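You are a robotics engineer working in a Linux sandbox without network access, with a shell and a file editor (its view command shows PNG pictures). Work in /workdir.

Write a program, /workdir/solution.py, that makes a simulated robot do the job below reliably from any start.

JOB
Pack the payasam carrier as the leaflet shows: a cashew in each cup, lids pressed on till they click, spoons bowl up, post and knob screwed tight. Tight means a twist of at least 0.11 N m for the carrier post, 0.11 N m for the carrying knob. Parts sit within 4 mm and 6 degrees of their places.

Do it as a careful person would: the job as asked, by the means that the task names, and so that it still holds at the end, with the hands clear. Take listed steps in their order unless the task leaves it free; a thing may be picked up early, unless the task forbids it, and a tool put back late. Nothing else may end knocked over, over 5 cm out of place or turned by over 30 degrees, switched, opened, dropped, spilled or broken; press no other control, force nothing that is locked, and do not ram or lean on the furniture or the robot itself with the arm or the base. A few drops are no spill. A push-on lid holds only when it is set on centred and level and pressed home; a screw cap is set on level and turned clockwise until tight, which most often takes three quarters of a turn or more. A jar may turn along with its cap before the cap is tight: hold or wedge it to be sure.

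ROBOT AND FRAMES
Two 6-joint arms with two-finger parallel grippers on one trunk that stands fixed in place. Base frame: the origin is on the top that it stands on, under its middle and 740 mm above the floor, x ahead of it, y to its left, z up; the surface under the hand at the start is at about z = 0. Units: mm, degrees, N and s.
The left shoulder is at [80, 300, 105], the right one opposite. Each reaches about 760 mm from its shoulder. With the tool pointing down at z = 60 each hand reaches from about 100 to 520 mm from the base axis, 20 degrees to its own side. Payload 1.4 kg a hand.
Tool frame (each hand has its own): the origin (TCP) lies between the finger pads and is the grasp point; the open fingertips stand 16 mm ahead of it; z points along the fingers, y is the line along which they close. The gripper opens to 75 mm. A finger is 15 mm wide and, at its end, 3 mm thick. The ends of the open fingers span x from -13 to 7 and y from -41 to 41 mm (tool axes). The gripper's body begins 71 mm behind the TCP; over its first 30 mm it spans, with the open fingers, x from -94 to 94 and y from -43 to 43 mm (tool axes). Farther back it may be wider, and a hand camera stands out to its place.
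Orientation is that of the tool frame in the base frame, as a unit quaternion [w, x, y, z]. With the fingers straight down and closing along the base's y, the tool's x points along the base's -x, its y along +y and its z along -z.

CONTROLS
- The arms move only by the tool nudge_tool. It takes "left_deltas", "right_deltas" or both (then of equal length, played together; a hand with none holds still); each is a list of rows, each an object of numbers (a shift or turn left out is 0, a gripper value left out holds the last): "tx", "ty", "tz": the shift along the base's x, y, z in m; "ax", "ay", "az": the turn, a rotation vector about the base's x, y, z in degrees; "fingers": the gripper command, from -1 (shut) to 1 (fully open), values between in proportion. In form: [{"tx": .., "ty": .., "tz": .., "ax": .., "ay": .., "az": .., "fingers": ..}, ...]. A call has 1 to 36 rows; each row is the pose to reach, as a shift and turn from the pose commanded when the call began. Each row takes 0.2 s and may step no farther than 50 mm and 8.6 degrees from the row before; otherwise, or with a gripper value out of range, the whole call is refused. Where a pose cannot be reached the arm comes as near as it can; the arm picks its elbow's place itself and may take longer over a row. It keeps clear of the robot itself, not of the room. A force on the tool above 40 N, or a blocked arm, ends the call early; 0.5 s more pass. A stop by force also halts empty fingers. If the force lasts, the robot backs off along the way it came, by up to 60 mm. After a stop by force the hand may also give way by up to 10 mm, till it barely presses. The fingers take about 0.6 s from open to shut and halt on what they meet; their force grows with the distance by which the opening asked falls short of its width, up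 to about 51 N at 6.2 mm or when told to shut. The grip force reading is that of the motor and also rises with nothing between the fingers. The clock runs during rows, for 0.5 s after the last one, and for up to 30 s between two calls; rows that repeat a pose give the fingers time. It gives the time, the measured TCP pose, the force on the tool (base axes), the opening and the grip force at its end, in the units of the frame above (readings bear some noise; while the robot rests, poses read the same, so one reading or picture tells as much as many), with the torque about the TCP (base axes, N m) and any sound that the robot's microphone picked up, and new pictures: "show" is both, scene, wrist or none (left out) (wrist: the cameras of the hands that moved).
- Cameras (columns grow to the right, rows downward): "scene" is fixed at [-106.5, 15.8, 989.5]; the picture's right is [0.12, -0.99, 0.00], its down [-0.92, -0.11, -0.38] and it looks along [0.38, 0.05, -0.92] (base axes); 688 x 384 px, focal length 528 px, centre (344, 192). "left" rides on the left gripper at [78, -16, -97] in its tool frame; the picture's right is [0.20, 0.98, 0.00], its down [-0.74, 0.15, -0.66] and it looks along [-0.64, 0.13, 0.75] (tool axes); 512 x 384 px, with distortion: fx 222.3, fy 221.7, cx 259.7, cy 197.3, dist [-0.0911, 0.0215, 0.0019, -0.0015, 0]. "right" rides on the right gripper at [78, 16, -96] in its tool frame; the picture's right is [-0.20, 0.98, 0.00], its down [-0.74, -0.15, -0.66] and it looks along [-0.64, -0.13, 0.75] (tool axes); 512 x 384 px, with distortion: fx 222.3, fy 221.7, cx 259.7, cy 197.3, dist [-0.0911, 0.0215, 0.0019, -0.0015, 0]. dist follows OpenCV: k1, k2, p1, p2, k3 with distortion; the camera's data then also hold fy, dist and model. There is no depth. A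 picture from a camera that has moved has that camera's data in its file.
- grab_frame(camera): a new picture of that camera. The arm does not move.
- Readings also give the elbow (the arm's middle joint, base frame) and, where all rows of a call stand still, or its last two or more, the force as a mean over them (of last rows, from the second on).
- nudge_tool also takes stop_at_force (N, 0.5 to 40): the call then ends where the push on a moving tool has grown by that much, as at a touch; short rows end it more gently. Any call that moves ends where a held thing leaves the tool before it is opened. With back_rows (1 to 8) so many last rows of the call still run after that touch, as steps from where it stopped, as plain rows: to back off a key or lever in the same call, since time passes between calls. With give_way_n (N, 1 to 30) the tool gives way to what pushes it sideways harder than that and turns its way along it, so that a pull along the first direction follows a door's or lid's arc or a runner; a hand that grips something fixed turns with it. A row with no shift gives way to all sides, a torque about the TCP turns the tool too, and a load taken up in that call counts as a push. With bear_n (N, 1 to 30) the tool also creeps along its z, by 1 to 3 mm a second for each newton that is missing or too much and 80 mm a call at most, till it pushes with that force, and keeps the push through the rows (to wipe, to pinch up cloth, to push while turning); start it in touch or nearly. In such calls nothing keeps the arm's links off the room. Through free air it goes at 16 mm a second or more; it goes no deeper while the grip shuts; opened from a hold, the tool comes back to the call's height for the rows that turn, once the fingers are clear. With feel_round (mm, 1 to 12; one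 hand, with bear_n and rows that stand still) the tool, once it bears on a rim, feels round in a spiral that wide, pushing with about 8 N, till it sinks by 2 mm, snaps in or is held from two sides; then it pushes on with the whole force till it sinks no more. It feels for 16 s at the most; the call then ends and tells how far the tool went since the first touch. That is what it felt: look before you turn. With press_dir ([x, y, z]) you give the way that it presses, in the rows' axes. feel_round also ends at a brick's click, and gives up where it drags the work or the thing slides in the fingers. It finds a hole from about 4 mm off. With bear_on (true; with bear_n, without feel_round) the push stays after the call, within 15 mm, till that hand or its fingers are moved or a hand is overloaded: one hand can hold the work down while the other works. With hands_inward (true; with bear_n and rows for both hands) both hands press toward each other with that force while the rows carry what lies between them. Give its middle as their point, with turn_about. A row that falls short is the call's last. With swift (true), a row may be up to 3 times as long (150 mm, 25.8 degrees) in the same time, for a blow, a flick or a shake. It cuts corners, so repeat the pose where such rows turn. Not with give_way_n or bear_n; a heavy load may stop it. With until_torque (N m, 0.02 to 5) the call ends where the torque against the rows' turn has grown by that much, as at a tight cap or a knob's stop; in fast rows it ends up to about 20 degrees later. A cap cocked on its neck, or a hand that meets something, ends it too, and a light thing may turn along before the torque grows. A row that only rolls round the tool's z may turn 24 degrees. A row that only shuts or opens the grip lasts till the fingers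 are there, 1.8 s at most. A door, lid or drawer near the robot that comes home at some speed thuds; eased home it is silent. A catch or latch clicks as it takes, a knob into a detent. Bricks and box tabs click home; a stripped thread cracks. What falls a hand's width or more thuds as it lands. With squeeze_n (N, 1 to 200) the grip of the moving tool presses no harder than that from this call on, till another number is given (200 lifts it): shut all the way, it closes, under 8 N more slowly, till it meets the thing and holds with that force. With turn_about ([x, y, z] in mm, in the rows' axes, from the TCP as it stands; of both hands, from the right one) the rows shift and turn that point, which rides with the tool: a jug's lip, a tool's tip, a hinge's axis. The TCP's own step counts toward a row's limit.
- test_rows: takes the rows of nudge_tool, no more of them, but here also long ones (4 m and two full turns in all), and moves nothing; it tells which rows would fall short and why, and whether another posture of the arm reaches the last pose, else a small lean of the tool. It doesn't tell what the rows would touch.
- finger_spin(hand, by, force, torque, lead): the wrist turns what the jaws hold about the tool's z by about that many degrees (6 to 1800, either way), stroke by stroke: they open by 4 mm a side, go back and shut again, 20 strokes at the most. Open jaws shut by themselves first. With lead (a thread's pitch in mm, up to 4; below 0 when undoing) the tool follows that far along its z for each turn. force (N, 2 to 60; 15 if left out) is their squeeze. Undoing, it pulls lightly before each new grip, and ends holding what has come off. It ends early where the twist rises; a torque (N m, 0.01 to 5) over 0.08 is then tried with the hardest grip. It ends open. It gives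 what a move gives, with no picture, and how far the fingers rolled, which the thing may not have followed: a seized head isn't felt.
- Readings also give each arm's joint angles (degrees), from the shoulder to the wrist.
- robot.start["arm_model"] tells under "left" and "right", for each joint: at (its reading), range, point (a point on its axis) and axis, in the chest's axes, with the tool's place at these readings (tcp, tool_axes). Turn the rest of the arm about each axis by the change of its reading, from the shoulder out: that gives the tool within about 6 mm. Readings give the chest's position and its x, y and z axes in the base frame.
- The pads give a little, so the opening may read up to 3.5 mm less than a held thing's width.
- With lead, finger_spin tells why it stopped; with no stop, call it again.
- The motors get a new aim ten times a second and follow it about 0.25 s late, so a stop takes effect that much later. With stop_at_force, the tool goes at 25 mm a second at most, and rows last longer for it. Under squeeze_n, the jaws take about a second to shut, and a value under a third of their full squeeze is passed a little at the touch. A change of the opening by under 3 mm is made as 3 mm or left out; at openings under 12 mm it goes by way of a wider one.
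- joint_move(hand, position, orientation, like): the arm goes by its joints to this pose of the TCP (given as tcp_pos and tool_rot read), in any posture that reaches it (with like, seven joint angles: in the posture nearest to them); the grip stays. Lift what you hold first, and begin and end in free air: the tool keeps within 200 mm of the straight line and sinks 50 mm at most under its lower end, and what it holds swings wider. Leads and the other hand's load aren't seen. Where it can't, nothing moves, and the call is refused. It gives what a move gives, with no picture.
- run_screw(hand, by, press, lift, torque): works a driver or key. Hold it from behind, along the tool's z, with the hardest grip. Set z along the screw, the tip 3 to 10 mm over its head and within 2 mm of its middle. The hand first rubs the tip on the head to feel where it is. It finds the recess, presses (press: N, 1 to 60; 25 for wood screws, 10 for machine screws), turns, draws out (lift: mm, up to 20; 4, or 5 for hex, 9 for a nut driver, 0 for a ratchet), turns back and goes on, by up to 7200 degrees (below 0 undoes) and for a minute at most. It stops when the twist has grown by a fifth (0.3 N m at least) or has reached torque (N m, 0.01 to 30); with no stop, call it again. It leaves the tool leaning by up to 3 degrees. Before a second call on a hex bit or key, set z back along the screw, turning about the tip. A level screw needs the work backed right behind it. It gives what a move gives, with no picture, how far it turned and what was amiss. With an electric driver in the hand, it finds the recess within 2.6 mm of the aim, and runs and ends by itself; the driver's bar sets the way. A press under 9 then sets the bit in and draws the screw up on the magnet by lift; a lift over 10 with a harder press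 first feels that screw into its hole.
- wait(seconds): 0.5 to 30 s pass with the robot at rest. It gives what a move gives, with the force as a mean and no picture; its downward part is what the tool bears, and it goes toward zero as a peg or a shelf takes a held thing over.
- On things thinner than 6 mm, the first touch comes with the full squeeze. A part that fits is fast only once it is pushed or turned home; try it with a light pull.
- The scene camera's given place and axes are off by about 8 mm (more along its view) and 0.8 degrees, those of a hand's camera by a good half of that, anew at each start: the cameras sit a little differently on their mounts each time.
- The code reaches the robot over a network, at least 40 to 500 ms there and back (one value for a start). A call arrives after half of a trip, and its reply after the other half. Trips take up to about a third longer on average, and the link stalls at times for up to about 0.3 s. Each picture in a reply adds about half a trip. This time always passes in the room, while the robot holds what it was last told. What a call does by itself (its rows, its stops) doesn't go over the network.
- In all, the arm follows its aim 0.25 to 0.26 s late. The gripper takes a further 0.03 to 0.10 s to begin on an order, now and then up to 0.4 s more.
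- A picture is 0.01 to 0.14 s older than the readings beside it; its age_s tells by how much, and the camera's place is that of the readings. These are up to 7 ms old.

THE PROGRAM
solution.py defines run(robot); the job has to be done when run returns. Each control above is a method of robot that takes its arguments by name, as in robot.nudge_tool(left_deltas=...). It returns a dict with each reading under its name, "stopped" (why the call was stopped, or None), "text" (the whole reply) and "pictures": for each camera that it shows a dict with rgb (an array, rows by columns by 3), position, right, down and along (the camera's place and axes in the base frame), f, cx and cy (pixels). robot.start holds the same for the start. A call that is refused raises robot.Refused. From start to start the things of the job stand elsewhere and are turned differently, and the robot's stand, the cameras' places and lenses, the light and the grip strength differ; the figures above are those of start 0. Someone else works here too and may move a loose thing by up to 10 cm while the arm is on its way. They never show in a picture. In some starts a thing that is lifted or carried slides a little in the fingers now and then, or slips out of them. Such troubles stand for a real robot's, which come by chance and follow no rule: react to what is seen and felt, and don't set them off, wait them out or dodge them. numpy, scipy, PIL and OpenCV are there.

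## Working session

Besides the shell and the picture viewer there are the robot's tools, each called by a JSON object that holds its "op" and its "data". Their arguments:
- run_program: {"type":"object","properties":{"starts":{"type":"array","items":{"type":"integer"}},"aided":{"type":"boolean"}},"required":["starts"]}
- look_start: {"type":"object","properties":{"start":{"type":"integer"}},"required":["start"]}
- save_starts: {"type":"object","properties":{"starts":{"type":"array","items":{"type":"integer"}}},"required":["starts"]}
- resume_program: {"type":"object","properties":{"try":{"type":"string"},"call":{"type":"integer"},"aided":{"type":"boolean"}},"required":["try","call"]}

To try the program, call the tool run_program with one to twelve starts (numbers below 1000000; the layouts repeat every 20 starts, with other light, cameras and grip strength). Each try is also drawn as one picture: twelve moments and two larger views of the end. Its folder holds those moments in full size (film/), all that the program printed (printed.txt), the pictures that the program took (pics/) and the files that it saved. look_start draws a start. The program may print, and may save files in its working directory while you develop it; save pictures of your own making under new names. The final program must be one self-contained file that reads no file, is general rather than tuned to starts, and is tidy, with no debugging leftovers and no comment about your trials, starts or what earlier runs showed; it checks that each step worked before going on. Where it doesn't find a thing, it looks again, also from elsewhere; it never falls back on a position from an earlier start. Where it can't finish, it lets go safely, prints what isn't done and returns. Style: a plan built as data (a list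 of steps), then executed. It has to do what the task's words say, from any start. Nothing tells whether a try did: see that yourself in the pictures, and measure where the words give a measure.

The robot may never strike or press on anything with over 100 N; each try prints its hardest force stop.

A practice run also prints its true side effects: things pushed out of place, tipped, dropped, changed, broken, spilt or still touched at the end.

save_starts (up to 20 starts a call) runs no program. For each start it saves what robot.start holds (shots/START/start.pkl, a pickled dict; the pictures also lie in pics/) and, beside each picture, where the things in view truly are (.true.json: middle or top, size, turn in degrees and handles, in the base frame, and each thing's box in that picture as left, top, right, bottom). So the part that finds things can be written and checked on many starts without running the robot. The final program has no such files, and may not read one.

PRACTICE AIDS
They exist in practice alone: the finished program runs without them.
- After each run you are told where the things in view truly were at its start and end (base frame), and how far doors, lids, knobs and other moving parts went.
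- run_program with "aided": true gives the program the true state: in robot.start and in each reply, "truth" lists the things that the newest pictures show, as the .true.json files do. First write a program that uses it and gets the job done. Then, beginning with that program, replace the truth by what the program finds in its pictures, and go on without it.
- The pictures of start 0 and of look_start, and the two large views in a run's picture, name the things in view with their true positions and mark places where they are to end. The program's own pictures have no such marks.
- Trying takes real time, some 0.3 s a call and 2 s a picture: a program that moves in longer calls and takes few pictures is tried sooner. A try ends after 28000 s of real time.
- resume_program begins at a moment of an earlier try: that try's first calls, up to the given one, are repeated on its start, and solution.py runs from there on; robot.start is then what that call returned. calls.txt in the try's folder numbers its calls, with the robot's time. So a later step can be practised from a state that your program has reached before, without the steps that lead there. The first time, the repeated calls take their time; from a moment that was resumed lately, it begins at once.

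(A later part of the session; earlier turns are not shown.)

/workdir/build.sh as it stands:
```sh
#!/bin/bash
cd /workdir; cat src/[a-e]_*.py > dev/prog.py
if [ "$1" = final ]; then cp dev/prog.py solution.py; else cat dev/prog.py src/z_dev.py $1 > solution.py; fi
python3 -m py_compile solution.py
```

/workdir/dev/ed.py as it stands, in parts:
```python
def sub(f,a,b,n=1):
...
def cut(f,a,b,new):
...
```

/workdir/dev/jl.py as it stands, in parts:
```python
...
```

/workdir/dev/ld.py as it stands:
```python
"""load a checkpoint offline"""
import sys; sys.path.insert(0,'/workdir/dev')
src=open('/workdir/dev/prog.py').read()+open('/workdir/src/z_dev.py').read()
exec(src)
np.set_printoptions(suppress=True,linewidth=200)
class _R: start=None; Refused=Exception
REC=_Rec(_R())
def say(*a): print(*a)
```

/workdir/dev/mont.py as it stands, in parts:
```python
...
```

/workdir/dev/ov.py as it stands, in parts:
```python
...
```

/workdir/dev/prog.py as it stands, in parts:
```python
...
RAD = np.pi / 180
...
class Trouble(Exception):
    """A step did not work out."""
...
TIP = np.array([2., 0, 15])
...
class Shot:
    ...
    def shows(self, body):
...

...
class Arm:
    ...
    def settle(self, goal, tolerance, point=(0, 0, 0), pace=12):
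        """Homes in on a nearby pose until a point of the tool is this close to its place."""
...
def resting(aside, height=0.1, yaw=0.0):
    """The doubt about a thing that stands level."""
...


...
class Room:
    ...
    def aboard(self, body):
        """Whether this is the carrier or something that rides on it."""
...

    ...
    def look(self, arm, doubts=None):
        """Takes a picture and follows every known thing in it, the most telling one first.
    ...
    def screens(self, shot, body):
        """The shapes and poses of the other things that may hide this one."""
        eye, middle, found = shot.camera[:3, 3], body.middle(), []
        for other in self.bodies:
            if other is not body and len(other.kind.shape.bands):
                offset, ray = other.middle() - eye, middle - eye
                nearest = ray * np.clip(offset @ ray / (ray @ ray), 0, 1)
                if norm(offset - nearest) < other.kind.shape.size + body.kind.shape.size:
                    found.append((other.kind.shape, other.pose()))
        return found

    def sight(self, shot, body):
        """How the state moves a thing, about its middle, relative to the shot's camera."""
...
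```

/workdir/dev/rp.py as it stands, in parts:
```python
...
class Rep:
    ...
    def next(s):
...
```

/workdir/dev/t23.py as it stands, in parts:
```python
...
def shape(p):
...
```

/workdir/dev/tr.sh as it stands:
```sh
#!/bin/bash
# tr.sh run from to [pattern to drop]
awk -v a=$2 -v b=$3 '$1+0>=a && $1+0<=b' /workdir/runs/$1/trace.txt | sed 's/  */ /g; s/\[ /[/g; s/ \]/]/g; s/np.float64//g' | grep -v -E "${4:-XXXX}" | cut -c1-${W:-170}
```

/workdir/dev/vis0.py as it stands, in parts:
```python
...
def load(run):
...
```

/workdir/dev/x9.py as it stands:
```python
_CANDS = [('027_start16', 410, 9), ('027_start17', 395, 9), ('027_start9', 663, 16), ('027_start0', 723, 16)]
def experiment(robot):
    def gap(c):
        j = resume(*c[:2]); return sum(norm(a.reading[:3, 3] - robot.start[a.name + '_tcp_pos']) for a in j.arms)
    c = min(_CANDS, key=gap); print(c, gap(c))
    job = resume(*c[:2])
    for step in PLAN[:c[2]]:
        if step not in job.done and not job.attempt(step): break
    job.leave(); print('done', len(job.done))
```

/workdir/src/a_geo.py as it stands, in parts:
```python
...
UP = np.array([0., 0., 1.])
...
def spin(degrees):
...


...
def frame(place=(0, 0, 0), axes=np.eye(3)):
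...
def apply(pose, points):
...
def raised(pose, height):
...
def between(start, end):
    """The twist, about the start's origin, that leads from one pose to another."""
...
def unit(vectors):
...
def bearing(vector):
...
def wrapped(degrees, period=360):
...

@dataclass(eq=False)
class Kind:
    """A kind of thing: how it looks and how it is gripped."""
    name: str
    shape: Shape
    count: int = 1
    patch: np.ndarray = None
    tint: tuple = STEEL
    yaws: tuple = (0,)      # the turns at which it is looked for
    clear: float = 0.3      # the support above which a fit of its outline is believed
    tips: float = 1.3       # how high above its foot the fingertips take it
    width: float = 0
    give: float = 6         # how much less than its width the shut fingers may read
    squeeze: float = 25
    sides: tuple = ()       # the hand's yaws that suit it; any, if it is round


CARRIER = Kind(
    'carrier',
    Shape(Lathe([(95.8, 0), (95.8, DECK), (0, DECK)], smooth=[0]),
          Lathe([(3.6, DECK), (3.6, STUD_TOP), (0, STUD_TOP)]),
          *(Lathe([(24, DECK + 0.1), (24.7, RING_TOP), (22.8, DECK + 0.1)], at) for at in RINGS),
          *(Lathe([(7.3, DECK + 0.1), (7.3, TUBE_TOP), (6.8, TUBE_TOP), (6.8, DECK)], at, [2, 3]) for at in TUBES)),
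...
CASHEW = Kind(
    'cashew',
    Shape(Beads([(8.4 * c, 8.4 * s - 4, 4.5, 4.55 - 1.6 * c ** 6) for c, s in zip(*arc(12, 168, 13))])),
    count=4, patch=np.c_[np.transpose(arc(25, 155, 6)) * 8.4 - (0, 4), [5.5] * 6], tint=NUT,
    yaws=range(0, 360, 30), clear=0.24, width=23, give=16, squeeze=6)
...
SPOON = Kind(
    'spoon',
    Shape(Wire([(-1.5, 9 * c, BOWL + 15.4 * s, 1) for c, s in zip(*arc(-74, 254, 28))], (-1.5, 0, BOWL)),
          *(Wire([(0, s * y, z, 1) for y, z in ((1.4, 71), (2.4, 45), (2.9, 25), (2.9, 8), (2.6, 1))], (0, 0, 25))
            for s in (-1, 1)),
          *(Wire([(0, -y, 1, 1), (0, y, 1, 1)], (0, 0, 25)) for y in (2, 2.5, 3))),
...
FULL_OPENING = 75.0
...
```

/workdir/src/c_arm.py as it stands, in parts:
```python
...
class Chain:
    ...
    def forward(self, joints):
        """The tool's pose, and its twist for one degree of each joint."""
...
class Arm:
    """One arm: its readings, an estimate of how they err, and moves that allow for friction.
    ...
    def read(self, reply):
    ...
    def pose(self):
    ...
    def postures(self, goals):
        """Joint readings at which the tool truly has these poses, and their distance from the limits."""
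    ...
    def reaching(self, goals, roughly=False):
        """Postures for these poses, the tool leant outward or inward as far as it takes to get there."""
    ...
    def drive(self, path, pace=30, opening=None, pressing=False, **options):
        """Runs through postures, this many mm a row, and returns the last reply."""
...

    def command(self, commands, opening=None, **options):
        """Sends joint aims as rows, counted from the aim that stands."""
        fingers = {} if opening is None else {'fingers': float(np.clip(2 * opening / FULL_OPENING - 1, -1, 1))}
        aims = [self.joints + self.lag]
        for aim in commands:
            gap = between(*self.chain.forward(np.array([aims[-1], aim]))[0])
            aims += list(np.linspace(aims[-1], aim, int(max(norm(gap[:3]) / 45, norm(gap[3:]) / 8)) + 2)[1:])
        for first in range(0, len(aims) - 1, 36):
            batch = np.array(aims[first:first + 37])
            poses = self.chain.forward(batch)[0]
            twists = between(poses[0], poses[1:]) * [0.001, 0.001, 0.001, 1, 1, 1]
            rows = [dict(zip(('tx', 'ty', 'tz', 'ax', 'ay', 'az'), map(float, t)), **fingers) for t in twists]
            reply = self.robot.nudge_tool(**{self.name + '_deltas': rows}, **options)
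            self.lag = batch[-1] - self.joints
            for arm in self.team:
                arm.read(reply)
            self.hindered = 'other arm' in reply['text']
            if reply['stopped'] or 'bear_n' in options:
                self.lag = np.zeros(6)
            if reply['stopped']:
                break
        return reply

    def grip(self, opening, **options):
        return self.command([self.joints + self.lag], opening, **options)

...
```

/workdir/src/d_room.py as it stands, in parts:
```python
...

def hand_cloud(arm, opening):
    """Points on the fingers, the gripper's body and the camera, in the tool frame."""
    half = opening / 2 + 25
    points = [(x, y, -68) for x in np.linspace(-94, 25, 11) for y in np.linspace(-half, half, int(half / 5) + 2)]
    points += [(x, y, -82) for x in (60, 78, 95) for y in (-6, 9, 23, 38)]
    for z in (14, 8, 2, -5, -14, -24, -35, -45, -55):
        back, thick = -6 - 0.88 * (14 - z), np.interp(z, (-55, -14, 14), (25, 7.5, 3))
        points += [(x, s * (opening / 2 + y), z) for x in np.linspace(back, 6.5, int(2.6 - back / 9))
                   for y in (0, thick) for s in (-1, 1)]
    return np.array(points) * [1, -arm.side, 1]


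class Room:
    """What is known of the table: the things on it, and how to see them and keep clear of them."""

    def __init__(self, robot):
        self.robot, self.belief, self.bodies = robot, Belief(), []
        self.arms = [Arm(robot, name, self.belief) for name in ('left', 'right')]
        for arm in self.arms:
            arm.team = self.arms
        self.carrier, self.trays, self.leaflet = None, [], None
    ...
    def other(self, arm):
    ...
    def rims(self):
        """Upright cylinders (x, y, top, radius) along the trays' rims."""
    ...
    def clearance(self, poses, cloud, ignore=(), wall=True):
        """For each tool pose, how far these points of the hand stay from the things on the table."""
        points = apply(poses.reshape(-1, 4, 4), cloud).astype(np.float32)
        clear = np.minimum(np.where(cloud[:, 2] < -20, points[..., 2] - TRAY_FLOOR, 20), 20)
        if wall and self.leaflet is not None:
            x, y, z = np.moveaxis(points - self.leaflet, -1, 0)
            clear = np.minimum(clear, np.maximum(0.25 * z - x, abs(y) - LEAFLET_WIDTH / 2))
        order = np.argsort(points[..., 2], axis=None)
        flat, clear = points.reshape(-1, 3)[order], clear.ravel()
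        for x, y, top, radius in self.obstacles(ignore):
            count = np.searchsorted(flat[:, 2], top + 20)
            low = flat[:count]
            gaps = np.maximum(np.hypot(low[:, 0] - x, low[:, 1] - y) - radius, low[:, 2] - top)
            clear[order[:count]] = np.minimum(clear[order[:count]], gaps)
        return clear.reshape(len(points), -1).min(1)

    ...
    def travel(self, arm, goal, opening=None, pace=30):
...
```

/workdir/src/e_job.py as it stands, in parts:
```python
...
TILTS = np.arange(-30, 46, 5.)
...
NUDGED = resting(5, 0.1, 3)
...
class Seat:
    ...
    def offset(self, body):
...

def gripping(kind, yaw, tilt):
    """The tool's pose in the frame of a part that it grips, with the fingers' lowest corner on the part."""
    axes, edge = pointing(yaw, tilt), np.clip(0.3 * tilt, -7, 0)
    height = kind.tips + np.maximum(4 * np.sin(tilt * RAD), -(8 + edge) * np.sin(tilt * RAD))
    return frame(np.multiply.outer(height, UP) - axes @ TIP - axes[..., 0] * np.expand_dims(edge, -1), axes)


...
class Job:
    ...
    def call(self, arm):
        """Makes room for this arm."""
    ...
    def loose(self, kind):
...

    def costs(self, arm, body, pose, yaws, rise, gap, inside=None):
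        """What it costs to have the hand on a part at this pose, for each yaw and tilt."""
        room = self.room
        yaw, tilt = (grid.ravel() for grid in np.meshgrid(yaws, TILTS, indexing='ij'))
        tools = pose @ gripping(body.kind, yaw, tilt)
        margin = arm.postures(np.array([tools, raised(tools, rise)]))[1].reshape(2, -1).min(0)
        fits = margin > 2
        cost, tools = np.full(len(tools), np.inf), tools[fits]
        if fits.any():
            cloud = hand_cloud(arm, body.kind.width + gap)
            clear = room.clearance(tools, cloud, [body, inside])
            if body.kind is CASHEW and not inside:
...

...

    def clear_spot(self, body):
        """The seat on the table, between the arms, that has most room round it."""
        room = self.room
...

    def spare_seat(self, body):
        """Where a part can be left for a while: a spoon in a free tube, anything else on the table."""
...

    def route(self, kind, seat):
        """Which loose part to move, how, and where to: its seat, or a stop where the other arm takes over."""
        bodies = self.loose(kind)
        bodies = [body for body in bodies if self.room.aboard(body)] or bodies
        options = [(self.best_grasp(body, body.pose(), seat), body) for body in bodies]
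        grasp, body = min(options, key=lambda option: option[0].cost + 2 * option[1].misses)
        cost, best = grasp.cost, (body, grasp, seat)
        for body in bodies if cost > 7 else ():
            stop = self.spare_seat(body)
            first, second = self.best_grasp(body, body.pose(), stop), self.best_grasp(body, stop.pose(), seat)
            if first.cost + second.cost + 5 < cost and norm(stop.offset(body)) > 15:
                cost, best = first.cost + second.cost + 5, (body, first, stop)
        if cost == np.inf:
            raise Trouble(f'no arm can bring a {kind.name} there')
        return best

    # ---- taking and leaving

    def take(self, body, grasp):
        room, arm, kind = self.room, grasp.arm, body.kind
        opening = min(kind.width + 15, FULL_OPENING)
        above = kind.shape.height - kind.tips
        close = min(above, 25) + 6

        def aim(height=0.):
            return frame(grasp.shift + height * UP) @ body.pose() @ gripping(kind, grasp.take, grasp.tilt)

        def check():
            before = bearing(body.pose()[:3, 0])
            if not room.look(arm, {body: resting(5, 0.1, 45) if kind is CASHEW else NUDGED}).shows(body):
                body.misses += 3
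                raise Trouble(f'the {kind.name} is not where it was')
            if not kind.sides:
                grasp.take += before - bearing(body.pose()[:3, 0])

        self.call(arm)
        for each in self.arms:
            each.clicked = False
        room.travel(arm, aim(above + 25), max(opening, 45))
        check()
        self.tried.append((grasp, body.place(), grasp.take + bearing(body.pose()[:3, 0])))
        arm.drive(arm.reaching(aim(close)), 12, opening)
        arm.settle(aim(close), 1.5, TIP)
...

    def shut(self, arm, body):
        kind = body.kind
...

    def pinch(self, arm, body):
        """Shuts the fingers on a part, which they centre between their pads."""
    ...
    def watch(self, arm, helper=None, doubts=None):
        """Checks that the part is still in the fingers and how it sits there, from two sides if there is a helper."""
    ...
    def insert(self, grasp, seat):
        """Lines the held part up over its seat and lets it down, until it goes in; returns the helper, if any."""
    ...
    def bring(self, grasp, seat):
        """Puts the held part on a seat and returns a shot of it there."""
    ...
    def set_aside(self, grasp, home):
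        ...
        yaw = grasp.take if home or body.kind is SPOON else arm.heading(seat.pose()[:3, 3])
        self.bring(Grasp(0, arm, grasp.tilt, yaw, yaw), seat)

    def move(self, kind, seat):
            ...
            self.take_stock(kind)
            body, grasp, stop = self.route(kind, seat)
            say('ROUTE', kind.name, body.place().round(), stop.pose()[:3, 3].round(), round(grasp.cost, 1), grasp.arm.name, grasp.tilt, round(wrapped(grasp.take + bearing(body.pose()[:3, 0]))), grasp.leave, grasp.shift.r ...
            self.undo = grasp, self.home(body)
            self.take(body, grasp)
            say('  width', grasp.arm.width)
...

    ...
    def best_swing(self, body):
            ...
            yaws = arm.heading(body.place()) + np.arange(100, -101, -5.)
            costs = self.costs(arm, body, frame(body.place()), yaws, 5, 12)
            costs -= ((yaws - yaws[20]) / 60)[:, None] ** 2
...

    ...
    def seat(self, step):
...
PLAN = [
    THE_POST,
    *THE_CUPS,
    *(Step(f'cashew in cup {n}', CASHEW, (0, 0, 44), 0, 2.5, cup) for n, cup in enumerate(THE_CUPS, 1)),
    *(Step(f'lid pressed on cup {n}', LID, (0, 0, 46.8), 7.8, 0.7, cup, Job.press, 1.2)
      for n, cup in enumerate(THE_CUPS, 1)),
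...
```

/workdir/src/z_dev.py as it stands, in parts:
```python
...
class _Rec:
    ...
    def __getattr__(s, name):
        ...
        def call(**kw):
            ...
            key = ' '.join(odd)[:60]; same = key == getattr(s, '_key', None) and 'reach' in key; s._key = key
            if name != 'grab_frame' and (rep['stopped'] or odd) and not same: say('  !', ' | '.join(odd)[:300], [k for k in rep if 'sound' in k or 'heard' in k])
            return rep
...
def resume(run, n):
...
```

```bash
cd /workdir && export OMP_NUM_THREADS=1 && cat dev/ed.py && python3 - <<'E'
import sys; sys.path.insert(0,'dev')
from ed import *
sub('a_geo.py',"(8.4 * c, 8.4 * s - 4, 4.5,","(8.4 * c, 8.4 * s - 5.3, 4.5,")
sub('a_geo.py',"* 8.4 - (0, 4), [5.5]","* 8.4 - (0, 5.3), [5.5]")
cut('c_arm.py','    def command(self','    def grip(self','''    def rows(self, aims, opening):
        """Joint aims as the rows of a call, counted from the first of them."""
        fingers = {} if opening is None else {'fingers': float(np.clip(2 * opening / FULL_OPENING - 1, -1, 1))}
        poses = self.chain.forward(np.array(aims))[0]
        twists = between(poses[0], poses[1:]) * [0.001, 0.001, 0.001, 1, 1, 1]
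        return {self.name + '_deltas':
                [dict(zip(('tx', 'ty', 'tz', 'ax', 'ay', 'az'), map(float, t)), **fingers) for t in twists]}

    def command(self, commands, opening=None, **options):
        """Sends joint aims, with as many between them as the rows' limits ask for."""
        aims = [self.joints + self.lag]
        for aim in commands:
            gap = between(*self.chain.forward(np.array([aims[-1], aim]))[0])
            aims += list(np.linspace(aims[-1], aim, int(max(norm(gap[:3]) / 45, norm(gap[3:]) / 8)) + 2)[1:])
        for first in range(0, len(aims) - 1, 36):
            batch = aims[first:first + 37]
            reply = self.robot.nudge_tool(**self.rows(batch, opening), **options)
            self.lag = batch[-1] - self.joints
            for arm in self.team:
                arm.read(reply)
            self.hindered = 'other arm' in reply['text']
            if reply['stopped'] or 'bear_n' in options:
                self.lag = np.zeros(6)
            if reply['stopped']:
                break
        return reply

    def allows(self, goal, opening):
        """Whether the robot, which keeps its hands off its own body, lets the tool come down to this pose."""
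        outward = (goal[:3, 3] - self.chain.points[0]) * [1, 1, 0]
        if norm(outward) > 190:
            return True
        shifts = np.outer((100, 0, -2), unit(outward)) + np.outer((70, 40, -6), UP)
        aims = [self.joints + self.lag, *self.reaching(frame(shifts) @ goal, roughly=True)]
        return 'robot\\'s body' not in self.robot.test_rows(**self.rows(aims, opening))['text']

''')
cut('d_room.py','def hand_cloud','class Room','''def hand_cloud(arm, opening):
    """Points on the fingers, the gripper's body and the camera, in the tool frame, for one opening or several."""
    points = [(x, 25 * s, -68, s) for x in np.linspace(-94, 25, 11) for s in np.linspace(-1, 1, 11)]
    points += [(x, y, -82, 0) for x in (60, 78, 95) for y in (-6, 9, 23, 38)]
    for z in (14, 8, 2, -5, -14, -24, -35, -45, -55):
        back, thick = -6 - 0.88 * (14 - z), np.interp(z, (-55, -14, 14), (25, 7.5, 3))
        points += [(x, s * y, z, s) for x in np.linspace(back, 6.5, int(2.6 - back / 9))
                   for y in (0, thick) for s in (-1, 1)]
    points = np.array(points)
    return (points[:, :3] + np.multiply.outer(opening / 2, np.outer(points[:, 3], (0, 1, 0)))) * [1, -arm.side, 1]


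''')
sub('d_room.py',"np.where(cloud[:, 2] < -20,","np.where(cloud[..., 2] < -20,")
cut('e_job.py','    def costs(self','    def clear_spot','''    def costs(self, arm, body, pose, yaws, rise, inside=None):
        """What it costs to have the open hand round a part at this pose, for each yaw and tilt."""
        room = self.room
        yaw, tilt = (grid.ravel() for grid in np.meshgrid(yaws, TILTS, indexing='ij'))
        tools = pose @ gripping(body.kind, yaw, tilt)
        margin = arm.postures(np.array([tools, raised(tools, rise)]))[1].reshape(2, -1).min(0)
        fits = margin > 2
        cost, tools = np.full(len(tools), np.inf), tools[fits]
        if fits.any():
            cloud = hand_cloud(arm, jaws(body.kind, yaw[fits]) - 3)
            clear = room.clearance(tools, cloud, [body, inside]) + 2 * (body.kind is CASHEW)
            cramped = np.max([keep - norm((apply(tools, cloud) - each.chain.points[0])[..., :2], axis=2).min(1)
                              for each, keep in ((arm, 85), (room.other(arm), 140))], 0)
            aside = wrapped(bearing(tools[:, :3, 1]) - 90 - arm.heading(pose[:3, 3]))
            cost[fits] = (np.maximum(9 - margin[fits], 0) ** 2 / 8 + np.maximum(8 - clear, 0) ** 2 / 4
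                          + np.maximum(cramped / 12, 0) ** 2 + (aside / 60) ** 2
                          + np.where((clear < 0) | (cramped > 45), np.inf, 0))
        return cost.reshape(len(yaws), -1)

    def shifts(self, body, place):
        """How far off a part the fingers may close: so they sweep a cashew away from a rim."""
        gaps = (place - self.room.rims()[:, :3]) * [1, 1, 0]
        near = norm(gaps, axis=1) + 1
        if body.kind is not CASHEW or near.min(initial=99) > 35:
            return np.zeros((1, 3))
        return np.outer((0, 3, 6, 8), unit(near ** -4 @ gaps))

    def best_grasp(self, body, start, seat):
        """The cheapest way for either arm to move a part from a pose to a seat, unlike those that failed."""
        kind, found, around = body.kind, [], np.arange(0, 360, 10.)
        takes = np.array(kind.sides, float) if kind.sides else around
        leaves, headings = takes if kind is SPOON else around, takes + bearing(start[:3, 0])
        for arm in self.arms:
            leaving = self.costs(arm, body, seat.pose(), leaves, seat.depth + 10, seat.parent if kind is CASHEW else None)
            liking = ((TILTS - 12) / 13) ** 2 + sum(
                1 + 5 * np.exp(-(wrapped(headings[:, None] - heading) / 30) ** 2 - ((TILTS - grasp.tilt) / 20) ** 2)
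                for grasp, place, heading in self.tried if grasp.arm is arm and norm(place - start[:3, 3]) < 25)
            for shift in self.shifts(body, start[:3, 3]):
                cost = self.costs(arm, body, frame(shift) @ start, takes, 42 if kind is SPOON else 15)
                cost += liking + np.square(shift @ spin(headings) / (3, 5, 1)).sum(1, keepdims=True) + leaving.min(0)
                found += [Grasp(cost[i, k], arm, TILTS[k], takes[i], leaves[leaving[:, k].argmin()], shift)
                          for i, k in np.argwhere(cost < np.inf)]
        for grasp in sorted(found, key=lambda grasp: grasp.cost)[:60]:
            if grasp.arm.allows(grasp.tool(kind, start), jaws(kind, grasp.take)):
                return grasp
        return Grasp(np.inf)

''')
cut('e_job.py','@dataclass\nclass Grasp','def gripping','''@dataclass
class Grasp:
    """A way to move a part: the arm, its tilt, its yaws on the part and at the seat, and how far off it closes."""
    cost: float
    arm: Arm = None
    tilt: float = 0
    take: float = 0
    leave: float = 0
    shift: np.ndarray = None

    def tool(self, kind, pose):
        return frame(self.shift) @ pose @ gripping(kind, self.take, self.tilt)


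def jaws(kind, yaw):
    """How wide the fingers open for a part; a cashew may lie close to a rim and gets less room."""
    if kind is CASHEW:
        return np.ptp(spin(yaw)[..., 1] @ kind.shape.cloud.T, axis=-1) + 12
    return np.full(np.shape(yaw), min(kind.width + 15, FULL_OPENING))


''')
sub('e_job.py','''        opening = min(kind.width + 15, FULL_OPENING)
        above''','''        above''')
sub('e_job.py',"return frame(grasp.shift + height * UP) @ body.pose() @ gripping(kind, grasp.take, grasp.tilt)","return raised(grasp.tool(kind, body.pose()), height)")
sub('e_job.py',"room.travel(arm, aim(above + 25), max(opening, 45))","room.travel(arm, aim(above + 25), max(jaws(kind, grasp.take), 45))")
sub('e_job.py',"arm.drive(arm.reaching(aim(close)), 12, opening)","arm.drive(arm.reaching(aim(close)), 12, jaws(kind, grasp.take))")
sub('e_job.py',"costs = self.costs(arm, body, frame(body.place()), yaws, 5, 12)","costs = self.costs(arm, body, frame(body.place()), yaws, 5)")
E
./build.sh dev/x9.py; cat > dev/t30.py <<'E'
exec(open('/workdir/dev/ld.py').read())
import time
L=[]
def allows(self,goal,opening):
    L.append(1); return len(L)>12
Arm.allows=allows
_G=Grasp.tool
def tool(s,kind,pose): print('    ',round(s.cost,1),s.arm.name,s.tilt,'rel',round(wrapped(s.take+bearing(pose[:3,0])-s.arm.heading(pose[:3,3]))),s.shift.round(),jaws(kind,s.take).round()); return _G(s,kind,pose)
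Grasp.tool=tool
for run,n in (('029_start16',436),('029_start16',555),('027_start17',395)):
    job=resume(run,n)
    st=[s for s in PLAN if s not in job.done][0]
    for b in job.loose(st.kind):
        if b.place()[0]>200: continue
        L.clear(); t=time.time(); print(run,n,b.place().round(),round(bearing(b.pose()[:3,0])))
        g=job.best_grasp(b,b.pose(),job.seat(st)); print(g.cost,time.time()-t)
E
python3 dev/t30.py
```

```text
def sub(f,a,b,n=1):
    f='/workdir/src/'+f; s=open(f).read(); assert s.count(a)>=1,(f,a); open(f,'w').write(s.replace(a,b) if n==0 else s.replace(a,b,n))
def cut(f,a,b,new):
    f='/workdir/src/'+f; s=open(f).read(); i=s.index(a); j=s.index(b,i+1) if b else len(s); open(f,'w').write(s[:i]+new+s[j:])
029_start16 436 [143. 360.  -0.] -85
     9.7 left -5.0 rel 59 [-6. -0.  0.] 24.0
     9.8 left 0.0 rel 59 [-6. -0.  0.] 24.0
     9.9 left -5.0 rel 49 [-6. -0.  0.] 25.0
     9.9 left -5.0 rel 49 [-8. -0.  0.] 25.0
     10.1 left -10.0 rel 49 [-6. -0.  0.] 25.0
     10.2 left -10.0 rel 59 [-6. -0.  0.] 24.0
     10.4 left -10.0 rel 49 [-8. -0.  0.] 25.0
     10.4 left -5.0 rel 59 [-3. -0.  0.] 24.0
     10.5 left 0.0 rel 49 [-6. -0.  0.] 25.0
     10.6 left 0.0 rel 49 [-8. -0.  0.] 25.0
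     10.6 left -10.0 rel 59 [-3. -0.  0.] 24.0
     10.7 left 5.0 rel 59 [-6. -0.  0.] 24.0
     10.8 left -15.0 rel 59 [-6. -0.  0.] 24.0
10.790330277522955 2.2034358978271484
029_start16 555 [135. 356.  -0.] -150
     25.1 left 15.0 rel -67 [-0. -0.  0.] 28.0
     25.2 left 20.0 rel -67 [-0. -0.  0.] 28.0
     25.2 left 25.0 rel 83 [-3. -0.  0.] 30.0
     25.3 left 10.0 rel -57 [-0. -0.  0.] 27.0
     25.5 left 25.0 rel -67 [-0. -0.  0.] 28.0
     25.5 left 25.0 rel -77 [-0. -0.  0.] 29.0
     25.7 left 30.0 rel -77 [-0. -0.  0.] 29.0
     25.7 left 10.0 rel -67 [-0. -0.  0.] 28.0
     25.8 left 20.0 rel -77 [-0. -0.  0.] 29.0
     25.9 left 30.0 rel -67 [-0. -0.  0.] 28.0
     26.0 left 20.0 rel 93 [-3. -0.  0.] 30.0
     26.0 left 20.0 rel 93 [-0. -0.  0.] 30.0
     26.1 left 20.0 rel 83 [-3. -0.  0.] 30.0
26.104113002368265 2.2261815071105957
027_start17 395 [142. 218.  -0.] -157
     4.7 left 5.0 rel -102 [-3.  0.  0.] 27.0
     4.9 left 25.0 rel 68 [-3.  0.  0.] 24.0
     5.0 left 10.0 rel -102 [-3.  0.  0.] 27.0
     5.1 left 20.0 rel 68 [-3.  0.  0.] 24.0
     5.1 left 5.0 rel 48 [-3.  0.  0.] 25.0
     5.2 left 5.0 rel 38 [-3.  0.  0.] 26.0
     5.2 left 10.0 rel 38 [-3.  0.  0.] 26.0
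     5.3 left 10.0 rel 48 [-3.  0.  0.] 25.0
     5.3 left 5.0 rel -112 [-0.  0.  0.] 24.0
     5.3 left 10.0 rel 58 [-3.  0.  0.] 25.0
     5.4 left 15.0 rel 58 [-3.  0.  0.] 25.0
     5.5 left 30.0 rel 68 [-0.  0.  0.] 24.0
     5.5 left 5.0 rel 58 [-3.  0.  0.] 25.0
5.518053452436591 2.629546880722046
```

```bash
cd /workdir && export OMP_NUM_THREADS=1 && python3 - <<'E'
import sys; sys.path.insert(0,'dev')
from ed import *
cut('e_job.py','@dataclass\nclass Grasp','def gripping','''@dataclass
class Grasp:
    """A way to move a part: the arm, its tilt, its yaws on the part and at the seat, and how far off it closes."""
    cost: float
    body: Body = None
    arm: Arm = None
    tilt: float = 0
    take: float = 0
    leave: float = 0
    shift: np.ndarray = None

    def tool(self, height=0.):
        return frame(self.shift + height * UP) @ self.body.pose() @ gripping(self.body.kind, self.take, self.tilt)

    def opening(self):
        return jaws(self.body.kind, self.take)


def cheapest(grasps):
    """The best of some grasps that the robot allows."""
    ranked = sorted(grasps, key=lambda grasp: grasp.cost)[:250]
    return next((grasp for grasp in ranked if grasp.arm.allows(grasp.tool(), grasp.opening())), Grasp(np.inf))


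def jaws(kind, yaw):
    """How wide the fingers open for a part; a cashew may lie close to a rim and gets less room."""
    if kind is CASHEW:
        return np.hypot(17 * np.cos(yaw * RAD), 25 * np.sin(yaw * RAD)) + 10
    return min(kind.width + 15, FULL_OPENING) + 0 * yaw


''')
sub('e_job.py','''    def best_grasp(self, body, start, seat):
        """The cheapest way for either arm to move a part from a pose to a seat, unlike those that failed."""''','''    def grasps(self, body, start, seat):
        """The ways for either arm to move a part from a pose to a seat; those like one that failed cost more."""''')
sub('e_job.py',"liking = ((TILTS - 12) / 13) ** 2 + sum(","liking = ((TILTS - 12) / 13) ** 2 + 2 * body.misses + sum(")
sub('e_job.py',"Grasp(cost[i, k], arm,","Grasp(cost[i, k], body, arm,")
cut('e_job.py',"        for grasp in sorted(found, key=lambda grasp: grasp.cost)[:60]","    def clear_spot","        return found\n\n")
cut('e_job.py',"    def route(self","    def shut(self",'''    def route(self, kind, seat):
        """How to move a loose part, and where to: its seat, or a stop where it is taken anew."""
        bodies = self.loose(kind)
        bodies = [body for body in bodies if self.room.aboard(body)] or bodies
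        direct = cheapest(grasp for body in bodies for grasp in self.grasps(body, body.pose(), seat))
        routes = [(direct.cost, direct, seat)]
        for body in bodies if direct.cost > 7 else ():
            stop = self.spare_seat(body)
            if norm(stop.offset(body)) > 15:
                first = cheapest(self.grasps(body, body.pose(), stop))
                onward = min((grasp.cost for grasp in self.grasps(body, stop.pose(), seat)), default=np.inf)
                routes.append((first.cost + onward + 5, first, stop))
        cost, grasp, stop = min(routes, key=lambda route: route[0])
        if cost == np.inf:
            raise Trouble(f'no arm can bring a {kind.name} there')
        return grasp, stop

    # ---- taking and leaving

    def take(self, grasp):
        room, arm, body, kind, aim = self.room, grasp.arm, grasp.body, grasp.body.kind, grasp.tool
        above = kind.shape.height - kind.tips
        close = min(above, 25) + 6

        def check():
            before = bearing(body.pose()[:3, 0])
            if not room.look(arm, {body: resting(5, 0.1, 45) if kind is CASHEW else NUDGED}).shows(body):
                body.misses += 3
                raise Trouble(f'the {kind.name} is not where it was')
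            if not kind.sides:
                grasp.take += before - bearing(body.pose()[:3, 0])

        self.call(arm)
        for each in self.arms:
            each.clicked = False
        room.travel(arm, aim(above + 25), max(grasp.opening(), 45))
        check()
        self.tried.append((grasp, body.place(), grasp.take + bearing(body.pose()[:3, 0])))
        arm.drive(arm.reaching(aim(close)), 12, grasp.opening())
        arm.settle(aim(close), 1.5, TIP)
        check()
        if grasp.shift.any():
            arm.settle(aim(close), 0.7, TIP)
            arm.drive(arm.reaching(aim(-1)), 4)
        else:
            arm.drive(arm.reaching(aim(2)), 8)
            arm.settle(aim(), 1.0, TIP)
            room.look(arm)
            arm.settle(aim(), 1.2, TIP)
        self.pinch(arm, body)
        arm.drive(arm.reaching(raised(arm.pose(), np.array([14, 28, 42] if kind is SPOON else [15]))), 8)
        self.watch(arm)

''')
sub('e_job.py',"self.bring(Grasp(0, arm, grasp.tilt, yaw, yaw), seat)","self.bring(Grasp(0, body, arm, grasp.tilt, yaw, yaw), seat)")
sub('e_job.py',"            body, grasp, stop = self.route(kind, seat)\n","            grasp, stop = self.route(kind, seat)\n            body = grasp.body\n")
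sub('e_job.py',"self.take(body, grasp)","self.take(grasp)")
sub('z_dev.py',"if name != 'grab_frame' and (rep['stopped'] or odd) and not same:","if name not in ('grab_frame', 'test_rows') and (rep['stopped'] or odd) and not same:")
E
sed -i "s/('027_start16', 410, 9)/('029_start16', 436, 9)/" dev/x9.py; ./build.sh dev/x9.py; sed -n 436,437p runs/029_start16/calls.txt; head -2 runs/029_start16/calls.txt; grep -n "best_grasp" src/*
```

```text
436 772.5 s grab_frame
437 786.5 s nudge_tool
1 3.3 s nudge_tool
2 4.1 s nudge_tool
```

{"op": "resume_program", "data": {"try": "029_start16", "call": 436, "aided": true}}

```text
start 16: the program ran to its end; ended at 1729 s after 5023 calls; force stops 0; side effects: none; picture: runs/030_start16/film.png
truly, at the start (base frame, mm): carrier base middle [273.0, 25.0, 22.0], turned -88.0 degrees; fried cashew middle [197.0, 375.0, 9.0], turned 90.0 degrees; payasam spoon middle [359.0, -144.0, 56.0], turned -93.0 degrees; payasam cup middle [257.0, 326.0, 32.0], turned -142.0 degrees; fried cashew middle [144.0, 359.0, 5.0], turned -78.0 degrees; payasam spoon middle [356.0, -194.0, 56.0], turned -93.0 degrees; fried cashew middle [379.0, 193.0, 9.0], turned -169.0 degrees; payasam spoon middle [354.0, -244.0, 56.0], turned -93.0 degrees; payasam cup middle [303.0, 240.0, 32.0], turned -83.0 degrees; fried cashew middle [323.0, 401.0, 9.0], turned -2.0 degrees; payasam spoon middle [351.0, -294.0, 56.0], turned -93.0 degrees; keeper plate middle [200.0, -329.0, 10.0], turned 87.0 degrees; thick washer middle [287.0, -298.0, 8.0], turned 87.0 degrees; cup lid middle [198.0, -140.0, 10.0], turned 87.0 degrees; cup lid middle [193.0, -225.0, 10.0], turned 87.0 degrees; cup lid middle [282.0, -145.0, 10.0], turned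 87.0 degrees
truly, at the end (base frame, mm): carrier base middle [273.0, 25.0, 22.0], turned -88.0 degrees; payasam cup middle [234.0, -16.0, 35.0], turned 32.0 degrees; fried cashew middle [309.0, 67.0, 52.0], turned -25.0 degrees; payasam spoon middle [359.0, -144.0, 56.0], turned -93.0 degrees; payasam cup middle [311.0, 67.0, 35.0], turned -159.0 degrees; fried cashew middle [144.0, 359.0, 5.0], turned -78.0 degrees; payasam spoon middle [356.0, -194.0, 56.0], turned -93.0 degrees; payasam cup middle [314.0, -13.0, 35.0], turned -29.0 degrees; fried cashew middle [230.0, 65.0, 52.0], turned 130.0 degrees; payasam spoon middle [354.0, -244.0, 56.0], turned -93.0 degrees; payasam cup middle [231.0, 64.0, 35.0], turned -134.0 degrees; fried cashew middle [311.0, -9.0, 52.0], turned -126.0 degrees; payasam spoon middle [351.0, -294.0, 56.0], turned -93.0 degrees; keeper plate middle [200.0, -329.0, 10.0], turned 87.0 degrees; thick washer middle [287.0, -298.0, 8.0], turned 87.0 degrees; cup lid middle [198.0, -140.0, 10.0], turned 87.0 degrees
('029_start16', 436, 9) 0.5477225575051635
cashew in cup 4: no arm can bring a cashew there
cashew in cup 4: no arm can bring a cashew there
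cashew in cup 4: no arm can bring a cashew there
cashew in cup 4: no arm can bring a cashew there
cashew in cup 4: no arm can bring a cashew there
cashew in cup 4: no arm can bring a cashew there
cashew in cup 4: no arm can bring a cashew there
cashew in cup 4: no arm can bring a cashew there
cashew in cup 4: no arm can bring a cashew there
cashew in cup 4: no arm can bring a cashew there
done 8
real 990 cpu 122
```

```bash
cd /workdir && python3 - <<'E'
import pickle,re,collections
s,log=pickle.load(open('runs/030_start16/log.pkl','rb'))
T=[(k,r['text']) for n,k,r in log if n=='test_rows']
print(len(T))
for k,t in T[:6]: print([{a:round(b,3) for a,b in r.items()} for r in k['left_deltas']][-1],t[:330])
print(collections.Counter(re.findall(r'short: (.*?) \(',t)[0] for k,t in T[:250]))
print(s['left_tcp_pos'])
E
```

```text
5000
{'tx': -0.072, 'ty': 0.279, 'tz': -0.139, 'ax': -6.308, 'ay': 10.208, 'az': 108.624, 'fingers': -0.272} left hand would fall short: row 2, 3 (row 2: the arm would meet the robot's body; short by 12.0 mm and 0.0 degrees; no clear posture reaches the last pose from here)
{'tx': -0.072, 'ty': 0.279, 'tz': -0.138, 'ax': -9.317, 'ay': 15.204, 'az': 108.275, 'fingers': -0.272} left hand would fall short: row 2, 3 (row 2: the arm would meet the robot's body; short by 12.0 mm and 0.0 degrees; no clear posture reaches the last pose from here)
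{'tx': -0.07, 'ty': 0.279, 'tz': -0.138, 'ax': -10.819, 'ay': 14.927, 'az': 118.191, 'fingers': -0.28} left hand would fall short: row 2, 3 (row 2: the arm would meet the robot's body; short by 10.0 mm and 0.0 degrees; no clear posture reaches the last pose from here)
{'tx': -0.07, 'ty': 0.278, 'tz': -0.139, 'ax': -4.97, 'ay': 5.074, 'az': 148.791, 'fingers': -0.218} left hand would fall short: row 2, 3 (row 2: the arm would meet the robot's body; short by 31.0 mm and 0.0 degrees; no clear posture reaches the last pose from here)
{'tx': -0.07, 'ty': 0.279, 'tz': -0.139, 'ax': -7.261, 'ay': 10.071, 'az': 118.589, 'fingers': -0.28} left hand would fall short: row 2, 3 (row 2: the arm would meet the robot's body; short by 13.0 mm and 0.0 degrees; no clear posture reaches the last pose from here)
{'tx': -0.072, 'ty': 0.279, 'tz': -0.139, 'ax': -7.275, 'ay': 10.062, 'az': 118.588, 'fingers': -0.28} left hand would fall short: row 2, 3 (row 2: the arm would meet the robot's body; short by 14.0 mm and 0.0 degrees; no clear posture reaches the last pose from here)
Counter({'row 2, 3': 250})
[206.8, 77.3, 152.0]
```

```bash
cd /workdir && python3 - <<'E'
import sys; sys.path.insert(0,'dev')
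from ed import *
sub('c_arm.py','''            return True
        shifts =''','''            return True
        if abs(self.width - opening) > 4:
            self.grip(opening)
        shifts =''')
sub('c_arm.py',"self.robot.test_rows(**self.rows(aims, opening))","self.robot.test_rows(**self.rows(aims))")
sub('c_arm.py',"def rows(self, aims, opening):","def rows(self, aims, opening=None):")
sub('e_job.py',"[:250]","[:150]")
E
sed -i 's/^    job = resume(\*c\[:2\])$/    job = resume(*c[:2]); globals()["ATTEMPTS"] = 5/' dev/x9.py; ./build.sh dev/x9.py
```

```text
(no output)
```

{"op": "resume_program", "data": {"try": "029_start16", "call": 436, "aided": true}}

```text
start 16: the program ran to its end; ended at 1006 s after 851 calls; force stops 0; side effects: none; picture: runs/031_start16/film.png
truly, at the start (base frame, mm): carrier base middle [273.0, 25.0, 22.0], turned -88.0 degrees; fried cashew middle [197.0, 375.0, 9.0], turned 90.0 degrees; payasam spoon middle [359.0, -144.0, 56.0], turned -93.0 degrees; payasam cup middle [257.0, 326.0, 32.0], turned -142.0 degrees; fried cashew middle [144.0, 359.0, 5.0], turned -78.0 degrees; payasam spoon middle [356.0, -194.0, 56.0], turned -93.0 degrees; fried cashew middle [379.0, 193.0, 9.0], turned -169.0 degrees; payasam spoon middle [354.0, -244.0, 56.0], turned -93.0 degrees; payasam cup middle [303.0, 240.0, 32.0], turned -83.0 degrees; fried cashew middle [323.0, 401.0, 9.0], turned -2.0 degrees; payasam spoon middle [351.0, -294.0, 56.0], turned -93.0 degrees; keeper plate middle [200.0, -329.0, 10.0], turned 87.0 degrees; thick washer middle [287.0, -298.0, 8.0], turned 87.0 degrees; cup lid middle [198.0, -140.0, 10.0], turned 87.0 degrees; cup lid middle [193.0, -225.0, 10.0], turned 87.0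 degrees; cup lid middle [282.0, -145.0, 10.0], turned 87.0 degrees
truly, at the end (base frame, mm): carrier base middle [273.0, 25.0, 22.0], turned -88.0 degrees; payasam cup middle [234.0, -16.0, 35.0], turned 32.0 degrees; payasam spoon middle [359.0, -144.0, 56.0], turned -93.0 degrees; payasam cup middle [311.0, 67.0, 35.0], turned -159.0 degrees; fried cashew middle [146.0, 356.0, 5.0], turned -80.0 degrees; payasam spoon middle [356.0, -194.0, 56.0], turned -93.0 degrees; payasam cup middle [314.0, -13.0, 35.0], turned -29.0 degrees; payasam spoon middle [354.0, -244.0, 56.0], turned -93.0 degrees; payasam cup middle [231.0, 64.0, 35.0], turned -134.0 degrees; payasam spoon middle [351.0, -294.0, 56.0], turned -93.0 degrees; keeper plate middle [200.0, -329.0, 10.0], turned 87.0 degrees; thick washer middle [287.0, -298.0, 8.0], turned 87.0 degrees; cup lid middle [198.0, -140.0, 10.0], turned 87.0 degrees; cup lid middle [193.0, -225.0, 10.0], turned 87.0 degrees; cup lid middle [282.0, -145.0, 10.0], turned 87.0 degrees; cup lid middle [277.0, -230.0, 10.0], turned 87.0 degrees
('029_start16', 436, 9) 0.7814813337867214
cashew in cup 4: the left arm was stopped: stopped in row 29 (left hand): the arm was blocked (arm near the robot's body); the commanded pose is now the measured one
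cashew in cup 4: the fingers closed to 0.0 mm on the cashew
cashew in cup 4: the fingers closed to 0.0 mm on the cashew
cashew in cup 4: no arm can bring a cashew there
cashew in cup 4: no arm can bring a cashew there
done 8
real 236 cpu 39
```

```bash
cd /workdir && W=200 dev/tr.sh 031_start16 410 3000 'so far' | head -70
```

```text
436 STEP 8 cashew in cup 4
442 ROUTE cashew [143. 360. -0.] [234. -15. 52.] 11.2 left -10.0 95 300.0 [-6. -0. 0.] direct
443 TROUBLE the left arm was stopped: stopped in row 29 (left hand): the arm was blocked (arm near the robot's body); the commanded pose is now the measured one
449 ROUTE cashew [143. 360. -0.] [234. -15. 52.] 11.1 left -5.0 85 30.0 [-8. -0. 0.] direct
451 look l [0.5 -0.5 0.2] cashew:0.44/1.0
453 settle 1 [1.3 0.6 7.2] -> [-0.6 0.1 0.5] [0. 0. -0.4]
454 look l [0. 0.1 0.2] cashew:0.49/0.8>[0.4 1.2 -0.1 -0. -0. 5.5]
456 settle 2 [-1. -1.1 0.8] -> [-0.1 0.5 -0.7] [0.2 -0. -0.5]
459 TROUBLE the fingers closed to 0.0 mm on the cashew
660 ROUTE cashew [143. 361. -0.] [234. -15. 52.] 16.5 left -15.0 91 290.0 [-6. -0. 0.] direct
662 look l [0. 0.2 0.2] cashew:0.34/1.0>[1.7 -2.4 -0.1 -0. -0. -3.]
663 settle 0 [-0.7 -0.3 -0.5] -> [-0.7 -0.3 -0.5] [0.3 -0.1 -0.1]
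664 look l [0.1 -0.1 0.2] cashew:0.43/0.9
669 settle 5 [-0.7 -0.5 -0.1] -> [0.3 0.3 -1.1] [-0. -0.1 -0.]
672 TROUBLE the fingers closed to 0.0 mm on the cashew
977 TROUBLE no arm can bring a cashew there
1281 TROUBLE no arm can bring a cashew there
1281 CKPT after 8 False
```

```bash
cd /workdir && python3 dev/jl.py 031_start16 442 460 436 | cut -c1-200; python3 dev/jl.py 031_start16 668 673 436 | cut -c1-200;  python3 dev/ov.py 031_start16 2 1.3 c=200,100,600,420 451 454 662 664
```

```text
668 1 cmd [ 1.4  3.7 -1.6] got [ 0.3  2.1 -0.7] dJ [-0.4  0.1  0.0 -0.5  0.0  0.0] F [ 0.4 -2.9 -0.1]
669 1 cmd [-0.4 -2.4  2.2] got [ 0.5 -0.4  0.5] dJ [ 0.3  0.4 -0.2  0.2  0.0  0.0] F [-1.0 -0.2 -2.0]
670 4 cmd [ -1.9  -3.9 -17.6] got [ 0.8  1.8 -2.6] dJ [-0.5  0.1  0.3 -0.9 -0.3 -0.3] F [-1.1  3.5 16.6]
671 1 cmd [ 0.0  0.0  0.0] got [10.5 -0.5  0.4] dJ [-0.1  0.4  0.0 -1.2 -3.3  0.5] F [-0.8  4.5 14.3]
672 1 cmd [ 0.0  0.0  0.0] got [ 0.0  0.0  0.0] dJ [ 0.0  0.0  0.0  0.0  0.0  0.0] F [-0.1  5.4 14.7]
673 1 cmd [ 0.0  0.0  0.0] got [-2.9 -2.1 -3.0] dJ [ 0.1  0.0  0.8 -0.3  0.7  0.0] F [-0.3  3.1 10.6]Traceback (most recent call last):
  File "/workdir/dev/jl.py", line 10, in <module>
    print(i,len(k[h+'_deltas']),'cmd',np.array([row['tx'],row['ty'],row['tz']])*1000,'got',np.subtract(r[h+'_tcp_pos'],p[h+'_tcp_pos']),'dJ',np.subtract(r[h+'_joint angles'],p[h+'_joint angles'])[[0,1,3,4,5,6]],'F',np.array(r[h+'_ft_force']))
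                                                                                                       ~^^^^^^^^^^^^^^
KeyError: 'left_tcp_pos'
```

View /workdir/v/m.png

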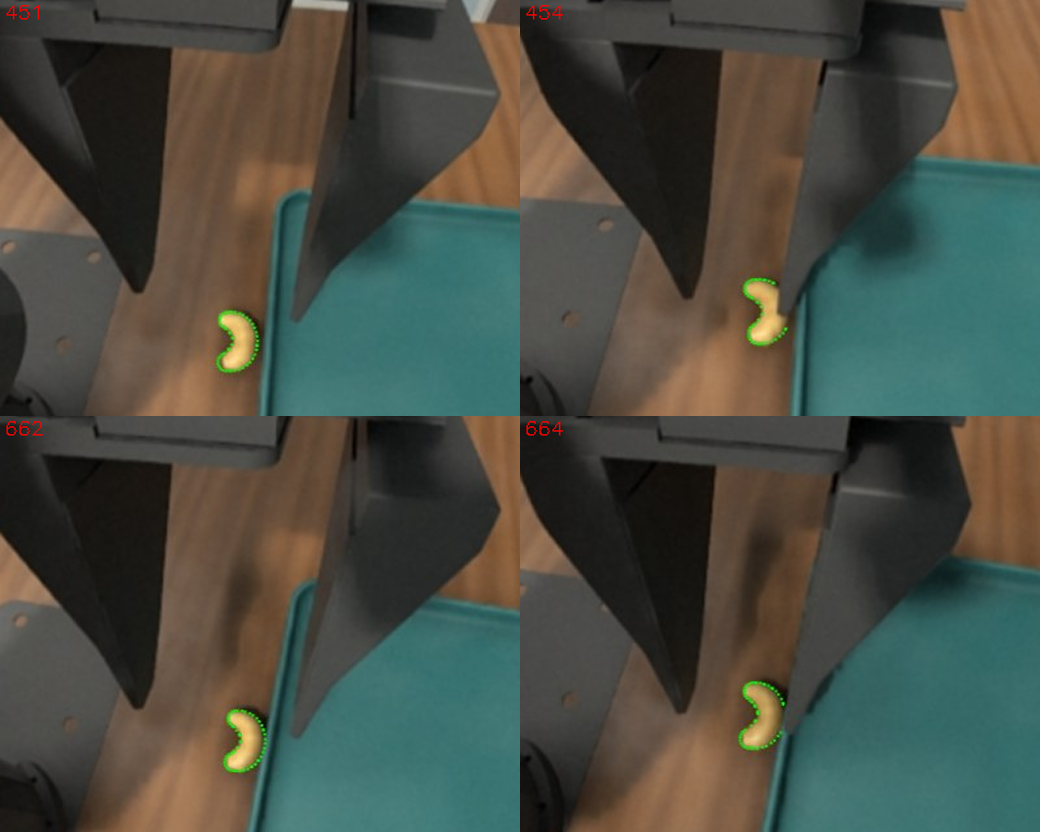

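```bash
cd /workdir && python3 - <<'E'
import pickle,numpy as np
s,log=pickle.load(open('runs/031_start16/log.pkl','rb'))
for i,(n,k,r) in enumerate(log,437):
    if (452<=i<=461 or 668<=i<=674 or 442<=i<=444) and 'left_tcp_pos' in r: print(i,n,len(k.get('left_deltas',[])),r['left_tcp_pos'],r['left_grip_width'],r['left_ft_force'],r['left_finger_force'],r['stopped'])
    if n=='grab_frame' and r.get('truth') and i<680: print(i,[(t['centre'],t['yaw']) for t in r['truth'] if 'cashew' in t['name'] and t['centre'][0]<200])
E
ls shots/16; python3 - <<'E'
import json,glob
for f in glob.glob('/workdir/shots/16/pics/*scene*.true.json')[:1]:
    d=json.load(open(f)); d=d if isinstance(d,list) else d.get('things',d)
    print([ (t['name']) for t in d] if isinstance(d,list) else d.keys())
E
```

```text
443 nudge_tool 29 [139.2, 354.0, 94.7] 45.1 [1.2, -0.7, -2.7] 0.0 stopped in row 29 (left hand): the arm was blocked (arm near the robot's body); the commanded pose is now the measured one
444 nudge_tool 1 [139.1, 353.7, 95.0] 57.0 [-0.1, 0.0, -2.3] 0.0 None
451 [([144.0, 359.0, 5.0], -78.0)]
452 nudge_tool 2 [137.9, 357.6, 40.2] 32.0 [0.3, -0.2, 2.5] 0.2 None
453 nudge_tool 1 [135.9, 357.3, 33.5] 25.9 [0.4, 0.0, 1.1] 0.0 None
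454 [([144.0, 359.0, 5.0], -78.0)]
455 nudge_tool 1 [136.2, 357.7, 32.4] 25.9 [-1.1, 0.1, 2.1] 0.0 None
456 nudge_tool 1 [136.9, 358.7, 32.1] 25.9 [0.7, 0.7, 2.4] 0.0 None
457 nudge_tool 4 [137.7, 360.0, 25.8] 25.9 [0.0, -0.6, 8.9] 0.1 None
458 nudge_tool 1 [139.3, 358.9, 26.5] 0.0 [-1.7, 1.6, 8.7] 1.3 None
459 nudge_tool 1 [139.3, 358.9, 26.4] 0.0 [-0.4, 1.6, 9.3] 0.8 None
460 nudge_tool 1 [138.9, 358.1, 27.2] 12.2 [-0.8, -1.6, 2.5] 0.0 None
461 nudge_tool 8 [140.0, 358.9, 69.2] 12.2 [1.5, -1.3, -2.4] 0.1 None
662 [([147.0, 357.0, 5.0], -80.0)]
664 [([147.0, 357.0, 5.0], -80.0)]
668 nudge_tool 1 [141.6, 356.1, 32.5] 27.2 [0.4, -2.9, -0.1] 0.0 None
669 nudge_tool 1 [142.1, 355.7, 33.0] 27.2 [-1.0, -0.2, -2.0] 0.1 None
670 nudge_tool 4 [142.9, 357.5, 30.4] 26.9 [-1.1, 3.5, 16.6] 0.0 None
671 nudge_tool 1 [153.4, 357.0, 30.8] 0.0 [-0.8, 4.5, 14.3] 2.6 None
672 nudge_tool 1 [153.4, 357.0, 30.8] 0.0 [-0.1, 5.4, 14.7] 3.6 None
673 nudge_tool 1 [150.5, 354.9, 27.8] 12.2 [-0.3, 3.1, 10.6] 0.0 None
674 nudge_tool 8 [149.3, 354.5, 63.4] 12.2 [0.6, 0.1, -1.7] 0.1 None
pics
start.pkl
['carrier base', 'fried cashew', 'payasam spoon', 'payasam cup', 'fried cashew', 'payasam spoon', 'fried cashew', 'payasam spoon', 'payasam cup', 'fried cashew', 'payasam spoon', 'keeper plate', 'thick washer', 'cup lid', 'cup lid', 'cup lid']
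```

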